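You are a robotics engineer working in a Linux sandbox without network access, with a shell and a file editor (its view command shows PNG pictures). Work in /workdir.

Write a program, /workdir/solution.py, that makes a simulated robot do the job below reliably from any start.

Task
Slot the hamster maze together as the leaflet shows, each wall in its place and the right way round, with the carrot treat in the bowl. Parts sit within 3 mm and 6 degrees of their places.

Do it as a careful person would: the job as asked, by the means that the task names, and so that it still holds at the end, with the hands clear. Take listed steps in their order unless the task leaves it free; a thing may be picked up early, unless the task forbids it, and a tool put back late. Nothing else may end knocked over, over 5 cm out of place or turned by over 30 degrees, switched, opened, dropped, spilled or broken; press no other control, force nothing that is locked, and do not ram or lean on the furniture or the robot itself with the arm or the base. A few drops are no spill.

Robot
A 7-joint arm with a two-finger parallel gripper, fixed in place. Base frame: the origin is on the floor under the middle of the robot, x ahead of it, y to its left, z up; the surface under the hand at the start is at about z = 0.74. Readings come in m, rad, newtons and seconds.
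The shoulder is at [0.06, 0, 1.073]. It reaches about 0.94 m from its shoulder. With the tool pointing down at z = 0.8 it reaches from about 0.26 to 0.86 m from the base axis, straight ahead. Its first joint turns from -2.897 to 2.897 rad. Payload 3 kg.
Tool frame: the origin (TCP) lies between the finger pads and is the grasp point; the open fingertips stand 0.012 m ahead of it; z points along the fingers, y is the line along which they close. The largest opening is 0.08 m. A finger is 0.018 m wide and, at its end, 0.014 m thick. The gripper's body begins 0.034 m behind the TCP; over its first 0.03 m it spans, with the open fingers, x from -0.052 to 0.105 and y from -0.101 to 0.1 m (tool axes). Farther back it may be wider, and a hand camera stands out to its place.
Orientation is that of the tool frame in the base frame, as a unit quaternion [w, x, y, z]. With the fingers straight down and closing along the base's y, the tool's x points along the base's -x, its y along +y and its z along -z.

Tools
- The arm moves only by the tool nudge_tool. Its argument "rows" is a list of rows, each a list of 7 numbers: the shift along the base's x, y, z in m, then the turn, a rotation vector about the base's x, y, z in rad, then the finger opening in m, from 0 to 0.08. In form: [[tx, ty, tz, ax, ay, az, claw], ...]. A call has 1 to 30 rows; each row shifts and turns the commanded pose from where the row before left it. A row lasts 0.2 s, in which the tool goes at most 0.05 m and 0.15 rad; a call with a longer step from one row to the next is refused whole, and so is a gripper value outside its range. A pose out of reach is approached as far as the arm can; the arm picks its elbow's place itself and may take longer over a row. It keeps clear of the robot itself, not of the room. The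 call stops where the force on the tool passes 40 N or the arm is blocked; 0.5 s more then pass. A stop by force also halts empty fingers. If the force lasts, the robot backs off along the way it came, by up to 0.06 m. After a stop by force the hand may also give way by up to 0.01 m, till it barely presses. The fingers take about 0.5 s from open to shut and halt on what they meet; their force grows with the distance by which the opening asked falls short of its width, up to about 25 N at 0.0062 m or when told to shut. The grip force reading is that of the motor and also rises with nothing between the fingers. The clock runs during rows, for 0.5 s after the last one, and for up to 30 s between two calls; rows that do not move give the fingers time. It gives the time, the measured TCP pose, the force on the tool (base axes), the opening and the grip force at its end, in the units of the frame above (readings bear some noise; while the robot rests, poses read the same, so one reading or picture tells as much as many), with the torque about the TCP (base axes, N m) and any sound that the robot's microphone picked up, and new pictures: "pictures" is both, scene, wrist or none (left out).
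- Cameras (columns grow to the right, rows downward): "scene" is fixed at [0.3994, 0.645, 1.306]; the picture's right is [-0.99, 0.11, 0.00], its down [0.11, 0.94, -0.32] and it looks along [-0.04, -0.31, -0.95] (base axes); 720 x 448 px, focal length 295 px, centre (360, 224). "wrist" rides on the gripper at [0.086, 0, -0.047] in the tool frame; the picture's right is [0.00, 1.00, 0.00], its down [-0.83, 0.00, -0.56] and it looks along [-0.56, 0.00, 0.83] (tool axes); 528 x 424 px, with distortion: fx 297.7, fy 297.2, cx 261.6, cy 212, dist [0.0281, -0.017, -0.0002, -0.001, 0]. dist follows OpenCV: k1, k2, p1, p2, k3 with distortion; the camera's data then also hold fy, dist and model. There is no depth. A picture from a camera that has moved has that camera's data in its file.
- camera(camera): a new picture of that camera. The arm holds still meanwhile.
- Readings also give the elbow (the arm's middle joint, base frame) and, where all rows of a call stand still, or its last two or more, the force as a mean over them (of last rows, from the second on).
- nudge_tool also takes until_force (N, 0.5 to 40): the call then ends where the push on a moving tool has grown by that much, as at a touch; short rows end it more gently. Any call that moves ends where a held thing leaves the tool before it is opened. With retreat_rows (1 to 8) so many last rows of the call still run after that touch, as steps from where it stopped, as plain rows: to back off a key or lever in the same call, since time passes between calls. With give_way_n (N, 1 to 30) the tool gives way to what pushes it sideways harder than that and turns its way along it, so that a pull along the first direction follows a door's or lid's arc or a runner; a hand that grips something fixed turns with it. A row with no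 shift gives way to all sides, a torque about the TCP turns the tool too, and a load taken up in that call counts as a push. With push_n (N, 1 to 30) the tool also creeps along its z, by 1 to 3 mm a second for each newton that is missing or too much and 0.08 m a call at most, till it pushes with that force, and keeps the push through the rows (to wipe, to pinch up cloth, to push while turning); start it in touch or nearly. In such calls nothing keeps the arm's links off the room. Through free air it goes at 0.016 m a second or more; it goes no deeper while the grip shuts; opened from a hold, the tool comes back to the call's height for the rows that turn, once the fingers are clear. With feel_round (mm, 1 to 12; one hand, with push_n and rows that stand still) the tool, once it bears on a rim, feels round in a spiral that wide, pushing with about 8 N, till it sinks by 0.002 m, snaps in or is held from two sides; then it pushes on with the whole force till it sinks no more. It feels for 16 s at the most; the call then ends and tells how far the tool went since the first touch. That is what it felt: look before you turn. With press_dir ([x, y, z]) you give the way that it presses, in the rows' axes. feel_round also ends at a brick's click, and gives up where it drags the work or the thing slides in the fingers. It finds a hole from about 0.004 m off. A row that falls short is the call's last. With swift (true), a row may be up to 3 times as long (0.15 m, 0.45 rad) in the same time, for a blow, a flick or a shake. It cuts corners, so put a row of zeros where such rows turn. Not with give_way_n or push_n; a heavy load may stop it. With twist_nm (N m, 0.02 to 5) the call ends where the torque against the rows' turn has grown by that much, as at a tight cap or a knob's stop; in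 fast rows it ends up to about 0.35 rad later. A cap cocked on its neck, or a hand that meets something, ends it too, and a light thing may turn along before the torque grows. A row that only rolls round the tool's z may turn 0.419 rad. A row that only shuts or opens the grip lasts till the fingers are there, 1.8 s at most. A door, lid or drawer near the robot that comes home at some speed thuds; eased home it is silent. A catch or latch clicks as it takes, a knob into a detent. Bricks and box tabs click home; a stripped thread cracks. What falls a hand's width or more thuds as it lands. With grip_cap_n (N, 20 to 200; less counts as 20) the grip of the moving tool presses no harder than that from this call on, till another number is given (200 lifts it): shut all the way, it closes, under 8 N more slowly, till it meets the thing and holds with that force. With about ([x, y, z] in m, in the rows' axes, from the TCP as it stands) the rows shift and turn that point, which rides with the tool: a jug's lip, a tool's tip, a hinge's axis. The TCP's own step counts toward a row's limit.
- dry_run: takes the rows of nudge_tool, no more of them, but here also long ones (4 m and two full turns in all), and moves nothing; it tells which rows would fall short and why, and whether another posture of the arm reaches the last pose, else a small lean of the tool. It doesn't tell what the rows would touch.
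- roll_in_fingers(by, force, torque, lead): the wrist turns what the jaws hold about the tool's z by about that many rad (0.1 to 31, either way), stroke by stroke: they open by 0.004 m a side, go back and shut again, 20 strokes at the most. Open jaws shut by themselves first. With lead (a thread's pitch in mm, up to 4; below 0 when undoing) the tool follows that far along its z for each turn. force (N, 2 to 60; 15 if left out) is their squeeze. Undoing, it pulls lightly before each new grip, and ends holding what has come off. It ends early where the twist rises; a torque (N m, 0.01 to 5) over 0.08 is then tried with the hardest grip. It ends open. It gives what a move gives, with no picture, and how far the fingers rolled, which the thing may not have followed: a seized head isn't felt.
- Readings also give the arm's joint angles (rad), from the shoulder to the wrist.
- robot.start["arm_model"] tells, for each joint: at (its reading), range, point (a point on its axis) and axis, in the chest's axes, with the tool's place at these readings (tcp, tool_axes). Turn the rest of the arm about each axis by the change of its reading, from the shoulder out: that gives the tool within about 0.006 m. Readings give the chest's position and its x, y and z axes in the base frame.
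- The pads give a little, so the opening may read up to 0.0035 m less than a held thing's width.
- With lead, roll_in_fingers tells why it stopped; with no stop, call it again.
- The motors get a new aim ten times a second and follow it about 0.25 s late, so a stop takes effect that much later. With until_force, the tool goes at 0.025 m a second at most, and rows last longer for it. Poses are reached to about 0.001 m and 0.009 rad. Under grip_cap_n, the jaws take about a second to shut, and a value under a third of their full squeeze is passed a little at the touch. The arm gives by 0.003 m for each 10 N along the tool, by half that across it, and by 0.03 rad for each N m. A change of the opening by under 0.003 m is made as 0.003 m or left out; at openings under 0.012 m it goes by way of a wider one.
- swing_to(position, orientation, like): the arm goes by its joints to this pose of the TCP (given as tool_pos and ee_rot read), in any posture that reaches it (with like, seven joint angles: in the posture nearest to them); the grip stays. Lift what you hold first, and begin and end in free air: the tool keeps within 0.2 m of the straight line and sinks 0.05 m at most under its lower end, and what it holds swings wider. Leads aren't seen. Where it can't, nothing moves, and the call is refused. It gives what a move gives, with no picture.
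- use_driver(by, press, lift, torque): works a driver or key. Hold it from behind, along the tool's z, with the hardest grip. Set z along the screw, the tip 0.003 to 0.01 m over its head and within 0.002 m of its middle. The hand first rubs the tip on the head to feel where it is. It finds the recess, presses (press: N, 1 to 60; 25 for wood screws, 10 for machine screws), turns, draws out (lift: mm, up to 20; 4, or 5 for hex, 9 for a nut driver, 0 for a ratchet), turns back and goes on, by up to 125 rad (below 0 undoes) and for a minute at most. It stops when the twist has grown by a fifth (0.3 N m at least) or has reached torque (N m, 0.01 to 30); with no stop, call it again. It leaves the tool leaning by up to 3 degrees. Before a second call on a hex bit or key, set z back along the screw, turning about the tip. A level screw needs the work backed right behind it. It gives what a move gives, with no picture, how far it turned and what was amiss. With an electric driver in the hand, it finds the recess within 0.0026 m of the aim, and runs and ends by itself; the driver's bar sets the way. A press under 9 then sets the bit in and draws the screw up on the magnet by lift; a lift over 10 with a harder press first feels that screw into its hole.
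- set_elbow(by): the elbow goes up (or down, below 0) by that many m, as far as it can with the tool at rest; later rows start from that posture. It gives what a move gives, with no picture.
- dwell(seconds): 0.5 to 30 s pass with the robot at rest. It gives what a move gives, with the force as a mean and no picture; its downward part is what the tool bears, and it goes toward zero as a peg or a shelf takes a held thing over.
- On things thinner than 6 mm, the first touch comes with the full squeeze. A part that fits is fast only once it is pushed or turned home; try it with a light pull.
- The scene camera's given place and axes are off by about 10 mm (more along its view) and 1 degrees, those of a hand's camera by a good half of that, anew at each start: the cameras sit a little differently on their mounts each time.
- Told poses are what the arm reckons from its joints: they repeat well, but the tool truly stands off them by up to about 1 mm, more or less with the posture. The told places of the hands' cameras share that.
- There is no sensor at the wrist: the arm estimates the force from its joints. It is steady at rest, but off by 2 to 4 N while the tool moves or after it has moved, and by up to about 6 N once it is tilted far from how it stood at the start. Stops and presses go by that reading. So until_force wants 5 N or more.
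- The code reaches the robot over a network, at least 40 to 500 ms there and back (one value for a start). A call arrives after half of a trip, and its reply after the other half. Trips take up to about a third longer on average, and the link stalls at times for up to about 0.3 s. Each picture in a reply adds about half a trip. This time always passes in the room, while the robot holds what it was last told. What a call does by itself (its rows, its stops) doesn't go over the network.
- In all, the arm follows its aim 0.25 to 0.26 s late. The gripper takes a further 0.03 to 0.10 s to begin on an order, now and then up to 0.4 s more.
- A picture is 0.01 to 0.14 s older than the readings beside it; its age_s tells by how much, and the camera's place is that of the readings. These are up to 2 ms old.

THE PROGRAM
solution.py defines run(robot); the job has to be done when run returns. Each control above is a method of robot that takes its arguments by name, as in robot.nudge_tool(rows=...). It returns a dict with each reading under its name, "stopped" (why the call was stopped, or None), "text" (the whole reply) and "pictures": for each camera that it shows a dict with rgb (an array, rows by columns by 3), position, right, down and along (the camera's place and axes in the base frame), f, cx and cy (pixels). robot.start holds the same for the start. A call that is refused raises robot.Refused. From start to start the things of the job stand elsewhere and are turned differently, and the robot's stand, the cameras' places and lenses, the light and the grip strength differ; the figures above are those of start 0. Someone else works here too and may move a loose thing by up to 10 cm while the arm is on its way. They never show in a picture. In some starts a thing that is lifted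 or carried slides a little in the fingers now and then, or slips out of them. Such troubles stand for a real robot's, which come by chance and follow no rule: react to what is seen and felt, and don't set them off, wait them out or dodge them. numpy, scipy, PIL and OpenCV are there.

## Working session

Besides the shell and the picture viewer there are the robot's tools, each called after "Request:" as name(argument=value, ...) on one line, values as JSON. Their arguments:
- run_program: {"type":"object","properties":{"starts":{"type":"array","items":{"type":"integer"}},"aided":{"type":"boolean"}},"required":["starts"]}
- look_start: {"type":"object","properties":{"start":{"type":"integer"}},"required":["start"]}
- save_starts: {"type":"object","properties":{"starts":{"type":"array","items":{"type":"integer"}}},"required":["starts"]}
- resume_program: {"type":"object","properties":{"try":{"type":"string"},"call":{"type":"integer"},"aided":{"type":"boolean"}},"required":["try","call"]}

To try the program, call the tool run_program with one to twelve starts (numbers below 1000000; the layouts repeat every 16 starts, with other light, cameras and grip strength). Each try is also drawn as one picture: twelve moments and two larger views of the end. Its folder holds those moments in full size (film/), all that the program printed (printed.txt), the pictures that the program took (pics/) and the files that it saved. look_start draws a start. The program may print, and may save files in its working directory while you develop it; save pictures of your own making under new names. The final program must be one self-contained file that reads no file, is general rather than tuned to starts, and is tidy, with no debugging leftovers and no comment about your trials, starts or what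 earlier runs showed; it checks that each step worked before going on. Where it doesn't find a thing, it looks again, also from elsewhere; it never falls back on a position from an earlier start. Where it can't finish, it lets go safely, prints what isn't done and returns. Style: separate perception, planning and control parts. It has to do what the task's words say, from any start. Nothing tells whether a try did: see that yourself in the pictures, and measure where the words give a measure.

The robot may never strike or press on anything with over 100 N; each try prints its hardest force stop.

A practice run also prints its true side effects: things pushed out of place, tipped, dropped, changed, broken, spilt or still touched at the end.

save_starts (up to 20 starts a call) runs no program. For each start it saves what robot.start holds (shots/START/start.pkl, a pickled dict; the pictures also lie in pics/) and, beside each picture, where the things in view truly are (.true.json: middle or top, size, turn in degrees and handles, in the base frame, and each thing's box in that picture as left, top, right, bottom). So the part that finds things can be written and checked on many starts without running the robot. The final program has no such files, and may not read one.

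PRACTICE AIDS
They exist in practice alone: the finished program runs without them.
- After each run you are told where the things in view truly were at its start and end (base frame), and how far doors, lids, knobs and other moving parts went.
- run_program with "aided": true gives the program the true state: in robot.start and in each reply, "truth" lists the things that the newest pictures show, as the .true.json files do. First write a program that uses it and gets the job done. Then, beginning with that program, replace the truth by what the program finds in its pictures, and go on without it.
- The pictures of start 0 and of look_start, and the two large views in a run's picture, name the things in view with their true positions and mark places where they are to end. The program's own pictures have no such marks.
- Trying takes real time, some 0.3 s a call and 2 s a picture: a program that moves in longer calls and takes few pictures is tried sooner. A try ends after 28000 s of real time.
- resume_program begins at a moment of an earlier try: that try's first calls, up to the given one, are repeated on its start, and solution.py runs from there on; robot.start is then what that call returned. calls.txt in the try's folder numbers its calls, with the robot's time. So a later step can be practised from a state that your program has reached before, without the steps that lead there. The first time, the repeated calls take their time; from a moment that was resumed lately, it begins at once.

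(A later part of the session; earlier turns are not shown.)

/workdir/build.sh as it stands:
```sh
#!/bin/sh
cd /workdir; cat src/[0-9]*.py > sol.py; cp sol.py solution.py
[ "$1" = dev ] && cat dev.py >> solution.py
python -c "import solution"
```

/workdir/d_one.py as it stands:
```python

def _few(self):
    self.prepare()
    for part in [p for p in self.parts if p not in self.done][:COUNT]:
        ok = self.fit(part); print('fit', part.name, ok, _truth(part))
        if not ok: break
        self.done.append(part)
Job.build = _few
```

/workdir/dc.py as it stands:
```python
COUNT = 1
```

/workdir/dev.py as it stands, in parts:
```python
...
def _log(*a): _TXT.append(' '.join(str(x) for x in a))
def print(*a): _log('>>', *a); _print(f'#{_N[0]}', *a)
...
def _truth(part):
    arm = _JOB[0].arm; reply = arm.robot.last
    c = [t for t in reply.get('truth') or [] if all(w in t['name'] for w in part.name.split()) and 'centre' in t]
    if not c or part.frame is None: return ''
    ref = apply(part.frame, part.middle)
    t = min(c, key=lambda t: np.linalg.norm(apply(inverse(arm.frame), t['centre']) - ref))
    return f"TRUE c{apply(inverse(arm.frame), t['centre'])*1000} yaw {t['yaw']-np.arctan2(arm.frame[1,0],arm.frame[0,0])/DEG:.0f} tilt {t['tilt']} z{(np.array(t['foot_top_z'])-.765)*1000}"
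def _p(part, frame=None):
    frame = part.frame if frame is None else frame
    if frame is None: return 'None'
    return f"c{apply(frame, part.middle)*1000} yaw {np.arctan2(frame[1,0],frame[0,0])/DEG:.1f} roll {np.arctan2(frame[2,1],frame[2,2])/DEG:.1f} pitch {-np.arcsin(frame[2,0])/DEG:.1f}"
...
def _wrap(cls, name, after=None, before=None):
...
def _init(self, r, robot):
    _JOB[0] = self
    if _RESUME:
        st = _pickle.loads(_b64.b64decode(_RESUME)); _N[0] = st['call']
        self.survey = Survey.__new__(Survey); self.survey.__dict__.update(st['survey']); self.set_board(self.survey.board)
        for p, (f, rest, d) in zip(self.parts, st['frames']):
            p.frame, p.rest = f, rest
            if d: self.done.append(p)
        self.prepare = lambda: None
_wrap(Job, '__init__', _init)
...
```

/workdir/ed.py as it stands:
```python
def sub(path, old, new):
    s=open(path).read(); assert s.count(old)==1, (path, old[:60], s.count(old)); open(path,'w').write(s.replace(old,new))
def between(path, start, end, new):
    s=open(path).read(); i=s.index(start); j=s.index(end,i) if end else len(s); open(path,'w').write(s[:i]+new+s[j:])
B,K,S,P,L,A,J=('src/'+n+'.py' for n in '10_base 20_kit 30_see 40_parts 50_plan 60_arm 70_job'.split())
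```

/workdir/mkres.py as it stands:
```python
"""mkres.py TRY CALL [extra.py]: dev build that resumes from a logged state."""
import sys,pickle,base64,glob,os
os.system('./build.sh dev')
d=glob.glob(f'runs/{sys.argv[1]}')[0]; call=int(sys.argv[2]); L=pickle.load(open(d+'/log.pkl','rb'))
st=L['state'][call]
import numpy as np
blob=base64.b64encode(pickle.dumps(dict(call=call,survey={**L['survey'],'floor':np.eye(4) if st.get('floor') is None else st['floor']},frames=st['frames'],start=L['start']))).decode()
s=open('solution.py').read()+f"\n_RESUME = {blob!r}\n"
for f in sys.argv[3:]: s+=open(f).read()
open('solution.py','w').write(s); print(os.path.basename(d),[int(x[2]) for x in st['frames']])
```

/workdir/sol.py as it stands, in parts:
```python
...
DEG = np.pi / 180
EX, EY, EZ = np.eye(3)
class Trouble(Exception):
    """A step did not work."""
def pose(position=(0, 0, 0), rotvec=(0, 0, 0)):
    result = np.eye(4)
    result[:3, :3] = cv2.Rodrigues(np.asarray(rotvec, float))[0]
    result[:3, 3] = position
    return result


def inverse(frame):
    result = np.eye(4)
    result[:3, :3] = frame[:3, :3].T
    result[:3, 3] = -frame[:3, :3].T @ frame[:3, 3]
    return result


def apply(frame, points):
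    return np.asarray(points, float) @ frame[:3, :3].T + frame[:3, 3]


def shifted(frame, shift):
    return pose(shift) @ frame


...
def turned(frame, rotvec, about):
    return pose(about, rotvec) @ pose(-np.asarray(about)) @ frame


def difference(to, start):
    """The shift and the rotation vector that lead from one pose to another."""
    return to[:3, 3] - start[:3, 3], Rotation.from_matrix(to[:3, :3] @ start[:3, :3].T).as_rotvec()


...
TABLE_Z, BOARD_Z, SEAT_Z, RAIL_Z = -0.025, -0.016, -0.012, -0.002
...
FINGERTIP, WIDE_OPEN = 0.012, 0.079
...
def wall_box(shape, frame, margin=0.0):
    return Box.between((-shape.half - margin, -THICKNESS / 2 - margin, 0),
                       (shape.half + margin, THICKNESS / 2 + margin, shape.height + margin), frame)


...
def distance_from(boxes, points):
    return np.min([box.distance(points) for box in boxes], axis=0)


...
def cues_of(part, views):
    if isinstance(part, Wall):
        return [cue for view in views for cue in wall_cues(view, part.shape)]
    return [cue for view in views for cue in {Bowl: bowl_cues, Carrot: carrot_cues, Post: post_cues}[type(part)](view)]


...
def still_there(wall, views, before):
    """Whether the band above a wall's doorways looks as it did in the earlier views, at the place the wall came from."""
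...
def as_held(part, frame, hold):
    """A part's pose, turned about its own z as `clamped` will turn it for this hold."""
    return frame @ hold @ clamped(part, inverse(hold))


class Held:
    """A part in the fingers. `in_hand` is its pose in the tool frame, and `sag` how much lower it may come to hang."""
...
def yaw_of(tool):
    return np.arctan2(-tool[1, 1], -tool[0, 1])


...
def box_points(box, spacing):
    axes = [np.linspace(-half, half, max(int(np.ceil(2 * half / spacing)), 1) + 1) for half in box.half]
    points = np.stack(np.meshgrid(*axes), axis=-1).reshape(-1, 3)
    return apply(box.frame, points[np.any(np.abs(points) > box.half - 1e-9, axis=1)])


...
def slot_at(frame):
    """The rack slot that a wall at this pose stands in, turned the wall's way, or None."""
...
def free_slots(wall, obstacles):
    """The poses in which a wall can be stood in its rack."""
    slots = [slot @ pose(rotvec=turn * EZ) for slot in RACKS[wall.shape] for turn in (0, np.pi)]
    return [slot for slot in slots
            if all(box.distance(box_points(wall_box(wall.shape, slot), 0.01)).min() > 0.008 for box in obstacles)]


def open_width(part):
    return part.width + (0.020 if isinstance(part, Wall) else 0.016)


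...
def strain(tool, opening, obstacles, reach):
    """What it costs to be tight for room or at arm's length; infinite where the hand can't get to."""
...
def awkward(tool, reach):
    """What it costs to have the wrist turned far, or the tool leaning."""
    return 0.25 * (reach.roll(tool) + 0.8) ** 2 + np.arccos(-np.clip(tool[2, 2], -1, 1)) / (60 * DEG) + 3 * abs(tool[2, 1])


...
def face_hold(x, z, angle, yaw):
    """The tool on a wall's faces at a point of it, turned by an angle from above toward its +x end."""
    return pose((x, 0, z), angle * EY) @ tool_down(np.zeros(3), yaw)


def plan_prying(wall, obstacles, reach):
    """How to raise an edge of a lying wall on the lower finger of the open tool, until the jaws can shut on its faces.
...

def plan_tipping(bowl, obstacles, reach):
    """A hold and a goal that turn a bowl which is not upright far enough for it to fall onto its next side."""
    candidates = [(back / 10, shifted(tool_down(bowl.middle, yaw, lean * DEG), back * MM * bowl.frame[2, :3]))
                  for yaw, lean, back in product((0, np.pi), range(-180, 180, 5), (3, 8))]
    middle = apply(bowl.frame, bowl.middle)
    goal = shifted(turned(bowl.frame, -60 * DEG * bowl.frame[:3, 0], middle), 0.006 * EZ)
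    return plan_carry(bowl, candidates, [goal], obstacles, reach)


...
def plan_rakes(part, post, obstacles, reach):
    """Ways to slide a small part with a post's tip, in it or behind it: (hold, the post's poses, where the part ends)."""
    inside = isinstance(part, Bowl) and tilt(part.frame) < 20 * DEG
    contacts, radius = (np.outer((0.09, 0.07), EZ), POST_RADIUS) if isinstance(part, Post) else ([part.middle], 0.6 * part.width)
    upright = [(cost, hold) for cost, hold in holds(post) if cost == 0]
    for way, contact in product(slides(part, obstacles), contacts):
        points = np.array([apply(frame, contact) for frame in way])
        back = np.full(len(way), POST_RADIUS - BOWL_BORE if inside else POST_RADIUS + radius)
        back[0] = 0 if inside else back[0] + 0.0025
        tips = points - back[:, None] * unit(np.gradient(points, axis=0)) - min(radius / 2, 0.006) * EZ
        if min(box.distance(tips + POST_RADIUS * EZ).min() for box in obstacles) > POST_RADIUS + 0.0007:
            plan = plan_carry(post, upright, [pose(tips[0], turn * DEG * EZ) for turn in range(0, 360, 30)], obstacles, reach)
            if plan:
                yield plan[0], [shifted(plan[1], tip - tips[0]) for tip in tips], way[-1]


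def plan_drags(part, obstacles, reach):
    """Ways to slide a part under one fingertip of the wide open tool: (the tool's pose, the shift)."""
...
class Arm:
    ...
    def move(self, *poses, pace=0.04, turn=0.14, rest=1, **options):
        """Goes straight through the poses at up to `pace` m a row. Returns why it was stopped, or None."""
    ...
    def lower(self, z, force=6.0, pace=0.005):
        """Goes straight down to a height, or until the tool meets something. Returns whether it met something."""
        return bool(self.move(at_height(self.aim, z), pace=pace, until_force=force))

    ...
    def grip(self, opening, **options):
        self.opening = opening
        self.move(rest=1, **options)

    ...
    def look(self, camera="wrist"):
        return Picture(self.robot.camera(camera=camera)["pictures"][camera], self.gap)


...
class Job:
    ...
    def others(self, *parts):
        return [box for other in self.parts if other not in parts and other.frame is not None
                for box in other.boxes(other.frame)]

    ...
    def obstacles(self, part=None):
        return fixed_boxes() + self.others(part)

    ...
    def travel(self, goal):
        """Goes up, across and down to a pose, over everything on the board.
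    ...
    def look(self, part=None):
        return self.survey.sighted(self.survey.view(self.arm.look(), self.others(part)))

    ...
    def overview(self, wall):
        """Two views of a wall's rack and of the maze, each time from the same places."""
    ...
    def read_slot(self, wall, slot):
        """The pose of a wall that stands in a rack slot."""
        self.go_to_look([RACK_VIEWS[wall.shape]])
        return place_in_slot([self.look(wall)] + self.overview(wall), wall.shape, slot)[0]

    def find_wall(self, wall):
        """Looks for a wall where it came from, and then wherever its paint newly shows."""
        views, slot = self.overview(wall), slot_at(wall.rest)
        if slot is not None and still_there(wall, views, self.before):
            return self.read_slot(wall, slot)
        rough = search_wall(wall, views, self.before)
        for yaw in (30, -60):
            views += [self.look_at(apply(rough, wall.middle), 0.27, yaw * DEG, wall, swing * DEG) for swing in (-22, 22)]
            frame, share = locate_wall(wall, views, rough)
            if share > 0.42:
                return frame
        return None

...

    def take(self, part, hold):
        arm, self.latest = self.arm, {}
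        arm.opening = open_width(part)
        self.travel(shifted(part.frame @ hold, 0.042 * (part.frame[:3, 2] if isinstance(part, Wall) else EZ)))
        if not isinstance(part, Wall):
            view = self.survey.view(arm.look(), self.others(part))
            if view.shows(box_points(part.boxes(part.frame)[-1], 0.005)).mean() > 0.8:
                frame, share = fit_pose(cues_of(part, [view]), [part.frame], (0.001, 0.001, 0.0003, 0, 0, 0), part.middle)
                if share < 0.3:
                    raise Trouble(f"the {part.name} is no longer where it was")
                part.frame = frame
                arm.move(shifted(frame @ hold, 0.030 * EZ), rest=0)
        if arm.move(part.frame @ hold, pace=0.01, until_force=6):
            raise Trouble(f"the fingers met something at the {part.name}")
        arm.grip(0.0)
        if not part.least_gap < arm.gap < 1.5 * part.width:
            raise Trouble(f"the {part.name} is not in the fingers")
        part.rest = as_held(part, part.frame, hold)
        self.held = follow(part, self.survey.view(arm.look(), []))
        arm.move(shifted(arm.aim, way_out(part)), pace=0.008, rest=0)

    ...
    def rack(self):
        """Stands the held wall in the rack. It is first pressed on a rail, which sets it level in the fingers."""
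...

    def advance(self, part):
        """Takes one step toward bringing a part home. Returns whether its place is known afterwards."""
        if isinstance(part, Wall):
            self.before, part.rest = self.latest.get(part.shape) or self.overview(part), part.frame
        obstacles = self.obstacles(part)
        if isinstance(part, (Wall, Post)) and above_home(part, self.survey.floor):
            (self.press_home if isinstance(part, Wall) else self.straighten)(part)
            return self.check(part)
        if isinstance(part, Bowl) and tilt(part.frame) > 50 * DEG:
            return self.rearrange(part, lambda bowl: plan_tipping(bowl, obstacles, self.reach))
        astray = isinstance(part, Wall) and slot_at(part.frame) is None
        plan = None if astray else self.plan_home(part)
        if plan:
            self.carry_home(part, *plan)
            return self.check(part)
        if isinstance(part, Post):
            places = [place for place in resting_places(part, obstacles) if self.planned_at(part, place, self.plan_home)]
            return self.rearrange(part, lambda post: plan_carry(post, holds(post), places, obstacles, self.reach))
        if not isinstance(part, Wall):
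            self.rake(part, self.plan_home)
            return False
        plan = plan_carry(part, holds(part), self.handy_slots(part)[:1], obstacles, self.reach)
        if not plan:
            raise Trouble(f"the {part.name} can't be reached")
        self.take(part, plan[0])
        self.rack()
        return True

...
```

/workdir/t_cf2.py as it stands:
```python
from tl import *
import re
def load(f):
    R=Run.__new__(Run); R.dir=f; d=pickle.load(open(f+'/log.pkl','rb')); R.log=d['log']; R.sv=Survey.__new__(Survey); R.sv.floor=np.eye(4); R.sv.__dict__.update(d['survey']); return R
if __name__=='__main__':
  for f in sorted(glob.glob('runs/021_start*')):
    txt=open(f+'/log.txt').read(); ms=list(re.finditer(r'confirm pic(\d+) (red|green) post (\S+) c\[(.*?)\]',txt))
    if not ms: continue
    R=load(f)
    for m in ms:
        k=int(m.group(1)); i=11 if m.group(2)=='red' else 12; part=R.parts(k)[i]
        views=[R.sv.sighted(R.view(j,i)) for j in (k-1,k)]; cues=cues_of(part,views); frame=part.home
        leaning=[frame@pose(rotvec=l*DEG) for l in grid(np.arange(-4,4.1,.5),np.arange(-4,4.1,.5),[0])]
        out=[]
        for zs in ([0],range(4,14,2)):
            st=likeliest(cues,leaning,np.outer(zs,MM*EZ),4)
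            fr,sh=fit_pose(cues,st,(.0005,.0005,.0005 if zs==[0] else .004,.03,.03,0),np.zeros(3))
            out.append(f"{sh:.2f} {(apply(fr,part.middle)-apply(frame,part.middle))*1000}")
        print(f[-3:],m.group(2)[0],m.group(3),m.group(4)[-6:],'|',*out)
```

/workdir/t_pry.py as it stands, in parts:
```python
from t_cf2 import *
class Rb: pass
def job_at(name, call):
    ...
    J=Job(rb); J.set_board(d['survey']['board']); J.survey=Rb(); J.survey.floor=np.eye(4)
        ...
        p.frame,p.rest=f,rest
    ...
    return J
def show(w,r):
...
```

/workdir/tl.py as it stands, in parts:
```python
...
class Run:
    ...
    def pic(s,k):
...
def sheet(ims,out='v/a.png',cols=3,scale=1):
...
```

```bash
cd /workdir && cat > e.py <<'EOF'
from ed import *
sub(L, '''def plan_tipping(bowl''', '''def plan_regrip(wall, hold, obstacles, reach):
    """Where a wall that is held by one end can be stood on the other, for the loosened fingers to move to its top edge.

    Returns the wall's pose there and the holds on the way, or None.
    """
    shape, side, yaw = wall.shape, np.sign(hold[0, 3]), -np.sign(hold[1, 1]) * 90 * DEG
    x = side * (shape.half - 0.014)
    way = [hold, face_hold(x, hold[2, 3], side * 90 * DEG, yaw), face_hold(x, shape.height - 0.014, side * 40 * DEG, yaw)]
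    standing = pose((0, -0.135, BOARD_Z + shape.half), -side * 90 * DEG * EY) @ pose(-wall.middle)
    places = [shifted(turned(standing, turn * DEG * EZ, apply(standing, wall.middle)), along * EX)
              for along in (-0.215, 0.215, 0.3) for turn in range(0, 360, 30)]
    for place in sorted(places, key=lambda place: sum(awkward(place @ hold, reach) for hold in way)):
        card = box_points(wall_box(shape, place), 0.01)
        if distance_from(obstacles, card[card[:, 2] > BOARD_Z + 0.008]).min() > 0.008 and \\
                all(strain(place @ hold, open_width(wall), obstacles, reach) < np.inf for hold in way):
            return place, way
    return None


def plan_tipping(bowl''')
sub(J, '''    def advance(self, part):''', '''    def pry_up(self, wall):
        """Picks up a lying wall."""
        arm, plan = self.arm, plan_prying(wall, self.obstacles(wall), self.reach)
        if not plan:
            raise Trouble(f"the {wall.name} can't be reached")
        (beside, *way), hold = plan
        arm.opening, self.latest = WIDE_OPEN, {}
        self.travel(shifted(beside, 0.04 * EZ))
        miss = difference(arm.aim, self.look(wall).tool)[0]
        if arm.move(*(shifted(tool, miss) for tool in [beside] + way), pace=0.008, until_force=8):
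            raise Trouble(f"the fingers met something at the {wall.name}")
        self.clasp(wall)
        wall.frame = arm.tool @ inverse(hold)
        self.held = Held(wall, arm.tool)
        if abs(hold[0, 3]) > wall.shape.half - 0.02:
            self.regrip()

    def regrip(self):
        """Moves the fingers from the held wall's end to its top edge, while it stands on its other end."""
        arm, wall = self.arm, self.held.part
        plan = plan_regrip(wall, inverse(self.held.in_hand), self.obstacles(wall), self.reach)
        if not plan:
            raise Trouble(f"there is no room to stand the {wall.name} on its end")
        place, (first, *way) = plan
        self.travel(shifted(place @ first, 0.025 * EZ))
        if not arm.lower((place @ first)[2, 3] - 0.015, 5.0):
            raise Trouble(f"the {wall.name} does not come to stand")
        arm.grip(wall.width + 0.008)
        arm.move(*(place @ hold for hold in way), pace=0.01, turn=0.08)
        self.clasp(wall)
        wall.frame = place
        self.held = Held(wall, arm.tool)

    def advance(self, part):''')
sub(J, '''        arm.grip(0.0)
        if not part.least_gap < arm.gap < 1.5 * part.width:
            raise Trouble(f"the {part.name} is not in the fingers")
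        part.rest''', '''        self.clasp(part)
        part.rest''')
sub(J, '''    def take(self, part, hold):''', '''    def clasp(self, part):
        self.arm.grip(0.0)
        if not part.least_gap < self.arm.gap < 1.5 * part.width:
            raise Trouble(f"the {part.name} is not in the fingers")

    def take(self, part, hold):''')
sub(J, '''        if not plan:
            raise Trouble(f"the {part.name} can't be reached")
        self.take(part, plan[0])
        self.rack()''', '''        if plan:
            self.take(part, plan[0])
        else:
            self.pry_up(part)
        self.rack()''')
EOF
python e.py && ./build.sh && cat >> dev.py <<'EOF'
_wrap(Job, 'pry_up', before=lambda self, wall: _log(' pry', _p(wall), _truth(wall)))
_wrap(globals(), 'plan_prying', lambda w, r, *a: _log(' plan pry', r and f"hold{r[1][:3,3]*1000} ang {np.arctan2(-r[1][0,2],-r[1][2,2])/DEG:.0f} roll {np.arccos(-r[0][0][2,2])/DEG:.0f}>{np.arccos(-r[0][-1][2,2])/DEG:.0f} at{r[0][0][:3,3]*1000}"))
_wrap(Job, 'regrip', before=lambda self: _log(' regrip'))
EOF
cat > t_x.py <<'EOF'
from t_pry import *
for name,call in (('024_start121',248),('024_start123',139)):
    J=job_at(name,call); w=next(p for p in J.parts if p not in J.done); t=time.time()
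    tools,hold=plan_prying(w,J.obstacles(w),J.reach)
    place,way=plan_regrip(w,hold,J.obstacles(w),J.reach); print(hold[:3,:3].ravel(), way[1][:3,:3].ravel())
    print(apply(place,w.middle), [round(yaw_of(place@h)/DEG) for h in way],[strain(s@way[-1],.013,J.obstacles(w),J.reach) for s in free_slots(w,J.others(w))])
EOF
python t_x.py
```

```text
[-0. -0.  1. -0.  1.  0. -1. -0. -0.] [-0. -0.  1. -0.  1.  0. -1. -0. -0.]
[-0.21 -0.14  0.09] [60, 60, 60] [inf, inf, inf, inf, 0.0, inf, 0.0, inf]
[ 0. -0.  1. -0. -1.  0.  1. -0. -0.] [ 0. -0.  1. -0. -1.  0.  1. -0. -0.]
[-0.21 -0.14  0.12] [60, 60, 60] [0.0, inf, 0.0, inf, np.float64(1.9011119845285895), inf]
```

```bash
cd /workdir && sed -i 's/^        self.prepare = lambda: None/        self.prepare = lambda: None/' dev.py && python mkres.py 024_start123 139 d_one.py dc.py
```

```text
024_start123 [1, 1, 1, 1, 0, 0, 0, 0, 0, 0, 0, 0, 0]
```

Request:
resume_program(try="024_start123", call=139)

```text
start 123: the program ran to its end; ended at 318 s after 28 calls; force stops 0; side effects: none; picture: runs/025_start123/film.png
truly, at the start (base frame, m): green long wall middle [0.317, 0.566, 0.79], turned -45.0 degrees; yellow long wall middle [0.388, 0.637, 0.79], turned -45.0 degrees; blue long wall middle [0.282, 0.531, 0.79], turned -45.0 degrees; brown long wall middle [0.353, 0.602, 0.79], turned -45.0 degrees; brown cross wall middle [0.698, 0.193, 0.784], turned -45.0 degrees; red cross wall middle [0.762, 0.129, 0.784], turned -45.0 degrees; white cross wall middle [0.666, 0.225, 0.784], turned -45.0 degrees; pink cross wall middle [0.73, 0.161, 0.784], turned -45.0 degrees; brown cross wall middle [0.793, 0.098, 0.784], turned -45.0 degrees; green marker post middle [0.192, 0.522, 0.809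], turned -45.0 degrees; red marker post middle [0.235, 0.479, 0.809], turned -45.0 degrees; treat bowl middle [0.256, 0.433, 0.762], turned -34.0 degrees; carrot treat middle [0.477, 0.153, 0.756], turned -30.0 degrees; maze floor middle [0.524, 0.344, 0.757], turned -45.0 degrees
truly, at the end (base frame, m): green long wall middle [0.347, 0.596, 0.765], turned -45.0 degrees; yellow long wall middle [0.388, 0.637, 0.79], turned -45.0 degrees; blue long wall middle [0.553, 0.373, 0.794], turned -45.0 degrees; brown long wall middle [0.595, 0.416, 0.794], turned -45.0 degrees; brown cross wall middle [0.698, 0.193, 0.784], turned -45.0 degrees; red cross wall middle [0.762, 0.129, 0.784], turned -45.0 degrees; white cross wall middle [0.666, 0.225, 0.784], turned -45.0 degrees; pink cross wall middle [0.73, 0.161, 0.784], turned -45.0 degrees; brown cross wall middle [0.793, 0.098, 0.784], turned -45.0 degrees; green marker post middle [0.192, 0.522, 0.809], turned -45.0 degrees; red marker post middle [0.235, 0.479, 0.809], turned -45.0 degrees; treat bowl middle [0.553, 0.247, 0.766], turned -113.0 degrees; carrot treat middle [0.553, 0.246, 0.765], turned -45.0 degrees; hamster maze work board middle [0.5, 0.349, 0.752], turned -45.0 degrees; maze floor middle [0.524, 0.344, 0.757], turned -45.0 degrees; leaflet middle [0.767, 0.503, 0.873], turned -40.0 degrees
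#149 green long wall: the green long wall is not in the fingers
#165 green long wall: the green long wall was not found
#167 fit green long wall False 
#167 Not in place: green long wall, yellow long wall, white cross wall, red cross wall, brown cross wall, brown cross wall, pink cross wall, red post, green post.
calls [28] pics 9 real 60
```

```bash
cd /workdir && d=$(ls -d runs/*start123* | tail -1); cut -c1-170 $d/log.txt | head -60; ls $d/film
```

```text
== green long wall (call 139)
   #140 nudge t251 at[-64.7 -68.  300.4] off[-0.9 -0.1 -0.2] [ 0.1 -0.1  0.5] F[-1.1 -0.6  0.6] gap 20.1 q3 0.24 
   #142 nudge t254 at[-239.    38.1  308.2] off[-0.5 -0.  -0.4] [0.1 0.2 0.4] F[0.2 0.1 1.5] gap 20.1 q3 0.38 
 overview pics 0 1
 pry c[-314.4   53.1    0.3] yaw -0.4 roll -90.4 pitch -0.0 
 plan pry hold[-134.    0.   41.] ang -90 roll 35>50 at[-427.    54.    21.7]
   #144 nudge t260 at[-344.3   46.8  197.7] off[ 82.6  -7.3 135.9] [ 24.8   9.2 -75. ] F[ 0.8  0.9 -0.7] gap 79.2 q3 0.64 
   #145 nudge t264 at[-426.8   53.4   62.5] off[ 0.1 -0.6  0.7] [-0.2  0.   0. ] F[ 0.2 -0.2 -0. ] gap 79.2 q3 0.56 
   #147 nudge t270 at[-406.5   54.9   75.8] off[-34.2  -0.3 -91.5] [-0.2  9.5  0.1] F[ 0.2  0.6 -0.3] gap 79.2 q3 0.51 
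   #148 nudge t276 at[-372.6   54.7  167.7] off[-0.3 -0.5  0.4] [-0.2 -0.3 -0.1] F[ 0.9 -0.1 -1. ] gap 79.2 q3 0.45 
   #149 nudge t277 at[-372.6   54.8  168. ] off[-0.3 -0.4  0.7] [-0.2 -0.3 -0.1] F[ 0.9  0.1 -1. ] gap 0.0 q3 0.45 
>> green long wall: the green long wall is not in the fingers
   #150 nudge t278 at[-372.6   54.8  167.9] off[-0.3 -0.4  0.6] [-0.2 -0.3 -0.1] F[ 0.9 -0.1 -1.1] gap 20.1 q3 0.45 
   #151 nudge t280 at[-372.6   54.8  167.9] off[-0.3 -0.4  0.6] [-0.2 -0.3 -0.1] F[ 0.9  0.1 -1. ] gap 20.1 q3 0.45 
   #152 nudge t286 at[-63.8 -67.4 302.2] off[-0.   0.5  1.6] [-0.   0.2  0.3] F[-0.1 -1.   1.1] gap 20.1 q3 0.39 
   #153 nudge t288 at[-63.7 -68.3 300.7] off[ 0.1 -0.3  0.1] [ 0.4 -0.1 -0.2] F[ 0.4 -0.   0.5] gap 20.1 q3 0.39 
   #155 nudge t291 at[-238.6   37.5  308.2] off[-0.1 -0.7 -0.4] [ 0.2 -0.2 -0.2] F[-0.1 -1.3  0.4] gap 20.1 q3 0.50 
 overview pics 3 4
 search pic4 c[-184.4   85.1   -6.1] yaw 0.6 roll -114.3 pitch 2.8
   #157 nudge t298 at[-229.    17.5  172. ] off[ 0.  -0.6 -0.5] [ 0.3  0.1 -0.1] F[0.4 0.8 1. ] gap 20.1 q3 0.52 
   #159 nudge t302 at[-104.6   90.   171.7] off[-0.5 -0.2 -0.7] [ 0.1  0.1 -0.2] F[-1.5 -0.2  1.7] gap 20.1 q3 0.70 
   #160 set_e t303 at[-104.5   90.1  172. ] off[-0.4 -0.1 -0.4] [ 0.2  0.2 -0.3] F[-1.4  0.1  1. ] gap 20.1 q3 0.38  out of reach, approached as far as the arm can: row 1
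 locate pic6 0.38 c[-189.8   94.3    4. ] yaw 180.0 roll 142.2 pitch -0.7
   #162 nudge t310 at[-245.2   99.5  172.6] off[-0.7 -0.9  0.2] [ 0.2 -0.2  0.2] F[0.1 0.6 1.5] gap 20.1 q3 0.02 
   #164 nudge t313 at[-179.4    4.3  172.3] off[-0.1 -0.4 -0.1] [-0.1 -0.4 -0.1] F[-0.5  1.5  1.9] gap 20.1 q3 0.19 
 locate pic8 0.29 c[-185.    89.     5.8] yaw -0.7 roll -143.0 pitch 2.2
>> green long wall: the green long wall was not found
   #166 nudge t316 at[-179.4    4.3  172.2] off[-0.1 -0.4 -0.2] [-0.1 -0.4 -0.1] F[-0.5  1.5  1.8] gap 39.9 q3 0.19 
   #167 nudge t317 at[-179.4    4.3  172.2] off[-0.1 -0.4 -0.2] [-0.1 -0.4 -0.1] F[-0.6  1.4  1.8] gap 39.9 q3 0.19 
>> fit green long wall False 
>> Not in place: green long wall, yellow long wall, white cross wall, red cross wall, brown cross wall, brown cross wall, pink cross wall, red post, green post.
00_0s.png
01_21s.png
02_43s.png
03_65s.png
04_84s.png
05_105s.png
06_130s.png
07_154s.png
08_188s.png
09_224s.png
10_270s.png
11_318s.png
```

```bash
cd /workdir && cat > e.py <<'EOF'
from ed import *
sub(J, '''        if isinstance(part, Wall):
            self.before, part.rest''', '''        astray = isinstance(part, Wall) and slot_at(part.frame) is None
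        if isinstance(part, Wall) and not astray:
            self.before, part.rest''')
sub(J, '''        astray = isinstance(part, Wall) and slot_at(part.frame) is None
        plan = None''', '''        plan = None''')
sub(J, '''        part.rest = as_held(part, part.frame, hold)
''', '''        if not isinstance(part, Wall):
            part.rest = as_held(part, part.frame, hold)
''')
sub(J, '''        views, slot = self.overview(wall), slot_at(wall.rest)
        if slot is not None and still_there(wall, views, self.before):
            return self.read_slot(wall, slot)''', '''        views = self.overview(wall)
        if still_there(wall, views, self.before):
            return self.read_slot(wall, slot_at(wall.rest))''')
EOF
python e.py && cat > d_pry.py <<'EOF'

def _diag(self):
    wall = next(p for p in self.parts if p not in self.done); arm = self.arm
    (beside, *way), hold = plan_prying(wall, self.obstacles(wall), self.reach)
    arm.opening = WIDE_OPEN
    self.travel(shifted(beside, 0.04 * EZ))
    for tool in [beside] + way:
        arm.move(tool, pace=0.008); arm.look(); print(arm.tool[:3, 3] * 1000, _truth(wall))
    arm.grip(0); arm.look(); print(arm.gap, _truth(wall))
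Job.build = _diag
EOF
python mkres.py 024_start123 139 d_pry.py
```

```text
024_start123 [1, 1, 1, 1, 0, 0, 0, 0, 0, 0, 0, 0, 0]
```

Request:
resume_program(try="024_start123", call=139, aided=true)

```text
start 123: the program ran to its end; ended at 275 s after 19 calls; force stops 0; side effects: none; picture: runs/026_start123/film.png
truly, at the start (base frame, m): green long wall middle [0.317, 0.566, 0.79], turned -45.0 degrees; yellow long wall middle [0.388, 0.637, 0.79], turned -45.0 degrees; blue long wall middle [0.282, 0.531, 0.79], turned -45.0 degrees; brown long wall middle [0.353, 0.602, 0.79], turned -45.0 degrees; brown cross wall middle [0.698, 0.193, 0.784], turned -45.0 degrees; red cross wall middle [0.762, 0.129, 0.784], turned -45.0 degrees; white cross wall middle [0.666, 0.225, 0.784], turned -45.0 degrees; pink cross wall middle [0.73, 0.161, 0.784], turned -45.0 degrees; brown cross wall middle [0.793, 0.098, 0.784], turned -45.0 degrees; green marker post middle [0.192, 0.522, 0.809], turned -45.0 degrees; red marker post middle [0.235, 0.479, 0.809], turned -45.0 degrees; treat bowl middle [0.256, 0.433, 0.762], turned -34.0 degrees; carrot treat middle [0.477, 0.153, 0.756], turned -30.0 degrees; maze floor middle [0.524, 0.344, 0.757], turned -45.0 degrees
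truly, at the end (base frame, m): green long wall middle [0.35, 0.593, 0.765], turned -45.0 degrees; yellow long wall middle [0.388, 0.637, 0.79], turned -45.0 degrees; blue long wall middle [0.553, 0.373, 0.794], turned -45.0 degrees; brown long wall middle [0.595, 0.416, 0.794], turned -45.0 degrees; brown cross wall middle [0.698, 0.193, 0.784], turned -45.0 degrees; red cross wall middle [0.762, 0.129, 0.784], turned -45.0 degrees; white cross wall middle [0.666, 0.225, 0.784], turned -45.0 degrees; pink cross wall middle [0.73, 0.161, 0.784], turned -45.0 degrees; brown cross wall middle [0.793, 0.098, 0.784], turned -45.0 degrees; green marker post middle [0.192, 0.522, 0.809], turned -45.0 degrees; red marker post middle [0.235, 0.479, 0.809], turned -45.0 degrees; treat bowl middle [0.553, 0.247, 0.766], turned -113.0 degrees; hamster maze work board middle [0.5, 0.349, 0.752], turned -45.0 degrees; maze floor middle [0.524, 0.344, 0.757], turned -45.0 degrees
#142 [-426.8   55.3   21.1] TRUE c[-314.6   52.9   -0. ] yaw 0 tilt 90 z[-2.  2.]
#144 [-411.8   55.5   21.1] TRUE c[-311.1   53.6   -0. ] yaw -1 tilt 90 z[-2.  2.]
#146 [-410.5   55.5   46.8] TRUE c[-302.6   53.6    8. ] yaw 0 tilt 90 z[-3. 19.]
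#148 [-406.5   55.4   73. ] TRUE c[-299.    52.9   -0. ] yaw 0 tilt 90 z[-2.  2.]
#150 [-401.    55.6   97.2] TRUE c[-299.    52.9   -0. ] yaw 0 tilt 90 z[-2.  2.]
#152 [-393.1   55.7  121.5] TRUE c[-299.    52.9   -0. ] yaw 0 tilt 90 z[-2.  2.]
#154 [-383.3   55.6  145.2] TRUE c[-299.    52.9   -0. ] yaw 0 tilt 90 z[-2.  2.]
#156 [-371.6   56.   166.7] TRUE c[-299.    52.9   -0. ] yaw 0 tilt 90 z[-2.  2.]
#158 0.0 TRUE c[-299.    52.9   -0. ] yaw 0 tilt 90 z[-2.  2.]
#158 Not in place: green long wall, yellow long wall, white cross wall, red cross wall, brown cross wall, brown cross wall, pink cross wall, red post, green post.
calls [] pics 9 real 30
```

```bash
cd /workdir && cat > last.py <<'EOF'
from t_cf2 import *
d=sorted(glob.glob('runs/0*'))[-1] if not sys.argv[1].startswith('0') or len(sys.argv[1])<4 else 'runs/'+sys.argv.pop(1)
R=load(d); ks=[int(k) for k in sys.argv[1:]]
sheet([R.pic(k).rgb for k in ks],cols=min(len(ks),3) if len(ks)!=4 else 2,scale=.75)
EOF
python last.py 0 1 2 3 4 5
```

```text
(no output)
```

View /workdir/v/a.png

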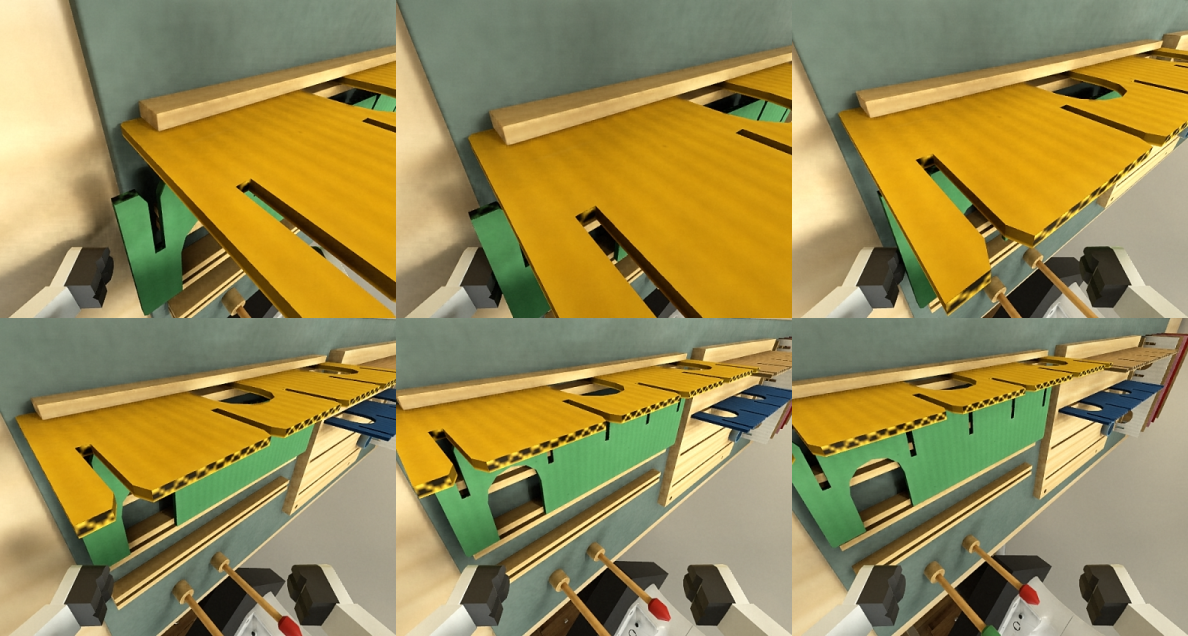

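```bash
cd /workdir; ls; wc -l src/*.py
```

```text
build.sh
d1.py
d2.py
d_one.py
d_pry.py
d_x.py
dc.py
dev.py
dev_drop.py
dev_look.py
dev_wall.py
e.py
ed.py
geo.py
last.py
mkres.py
mont.py
old
pics
runs
shots
sol.py
solution.py
src
start0
t_b.py
t_bowl.py
t_bowl2.py
t_c.py
t_car.py
t_car2.py
t_cf2.py
t_conf.py
t_fw.py
t_gx.py
t_held.py
t_lay.py
t_mv.py
t_obj.py
t_ov.py
t_plan.py
t_post.py
t_post2.py
t_post3.py
t_pry.py
t_rail.py
t_reach.py
t_slide.py
t_slot.py
t_surv.py
t_track.py
t_true.py
t_x.py
tl.py
v
xlib.py
xsetup.py
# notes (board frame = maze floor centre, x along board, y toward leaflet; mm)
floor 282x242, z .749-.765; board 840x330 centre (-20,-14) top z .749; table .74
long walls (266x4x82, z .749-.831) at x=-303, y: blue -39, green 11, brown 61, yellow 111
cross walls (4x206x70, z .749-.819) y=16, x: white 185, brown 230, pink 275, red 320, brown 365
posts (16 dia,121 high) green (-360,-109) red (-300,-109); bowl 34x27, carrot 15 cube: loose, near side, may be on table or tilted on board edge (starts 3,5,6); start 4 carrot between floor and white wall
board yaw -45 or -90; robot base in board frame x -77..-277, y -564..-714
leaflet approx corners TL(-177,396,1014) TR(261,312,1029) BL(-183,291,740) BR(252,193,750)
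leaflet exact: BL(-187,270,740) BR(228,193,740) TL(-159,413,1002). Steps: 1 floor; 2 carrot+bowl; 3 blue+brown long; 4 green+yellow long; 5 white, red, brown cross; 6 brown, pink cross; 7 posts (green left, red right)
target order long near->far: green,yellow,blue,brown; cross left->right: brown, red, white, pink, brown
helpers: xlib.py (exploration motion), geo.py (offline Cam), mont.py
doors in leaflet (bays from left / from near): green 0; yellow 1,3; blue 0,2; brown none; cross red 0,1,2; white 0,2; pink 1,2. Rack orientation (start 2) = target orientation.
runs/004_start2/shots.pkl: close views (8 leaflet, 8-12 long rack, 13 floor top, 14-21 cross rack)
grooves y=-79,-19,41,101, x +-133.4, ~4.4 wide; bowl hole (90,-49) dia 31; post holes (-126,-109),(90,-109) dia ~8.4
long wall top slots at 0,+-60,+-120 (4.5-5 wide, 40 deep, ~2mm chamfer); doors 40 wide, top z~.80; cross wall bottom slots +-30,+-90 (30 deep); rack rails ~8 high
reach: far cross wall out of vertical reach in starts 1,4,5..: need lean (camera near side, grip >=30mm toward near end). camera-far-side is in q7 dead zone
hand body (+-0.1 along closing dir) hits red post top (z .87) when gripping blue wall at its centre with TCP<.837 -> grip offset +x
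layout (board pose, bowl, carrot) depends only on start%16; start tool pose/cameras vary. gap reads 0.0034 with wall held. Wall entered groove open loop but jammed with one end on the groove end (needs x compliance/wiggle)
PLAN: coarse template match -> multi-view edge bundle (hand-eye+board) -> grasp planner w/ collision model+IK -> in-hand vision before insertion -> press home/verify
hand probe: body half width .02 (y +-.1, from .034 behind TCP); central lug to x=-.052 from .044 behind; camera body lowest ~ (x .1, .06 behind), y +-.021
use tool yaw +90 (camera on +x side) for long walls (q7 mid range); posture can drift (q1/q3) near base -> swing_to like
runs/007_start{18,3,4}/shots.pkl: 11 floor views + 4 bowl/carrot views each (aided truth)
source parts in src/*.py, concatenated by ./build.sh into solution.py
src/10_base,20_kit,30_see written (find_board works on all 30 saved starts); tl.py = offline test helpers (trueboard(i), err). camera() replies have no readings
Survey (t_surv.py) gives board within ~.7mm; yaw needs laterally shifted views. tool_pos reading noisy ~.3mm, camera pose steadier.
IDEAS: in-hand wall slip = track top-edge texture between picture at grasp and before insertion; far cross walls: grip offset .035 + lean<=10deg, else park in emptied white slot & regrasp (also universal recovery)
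src/50_plan,60_arm written; xsetup.py = experiment helpers. run 008 (start 15): all 4 long walls + white cross wall went in with vision alignment, low force
groove lateral tolerance ~+-.7mm (rests on top otherwise), x +-2..3; no friction fit; walls pivot in fingers at ~.2Nm; jam = one end on floor top (pressing doesn't help, shift toward low end). Long walls lean up to 2deg after release, cross wall chamfers cope. Vertical stiffness ~2N/mm. joint stick-slip +-.7mm/.25deg so alignment loop limit-cycles
dry_run reply text: 'every row is in reach' / 'would fall short: ...'
    97 src/10_base.py
   162 src/20_kit.py
   337 src/30_see.py
   524 src/40_parts.py
   402 src/50_plan.py
    84 src/60_arm.py
   554 src/70_job.py
  2160 total
```

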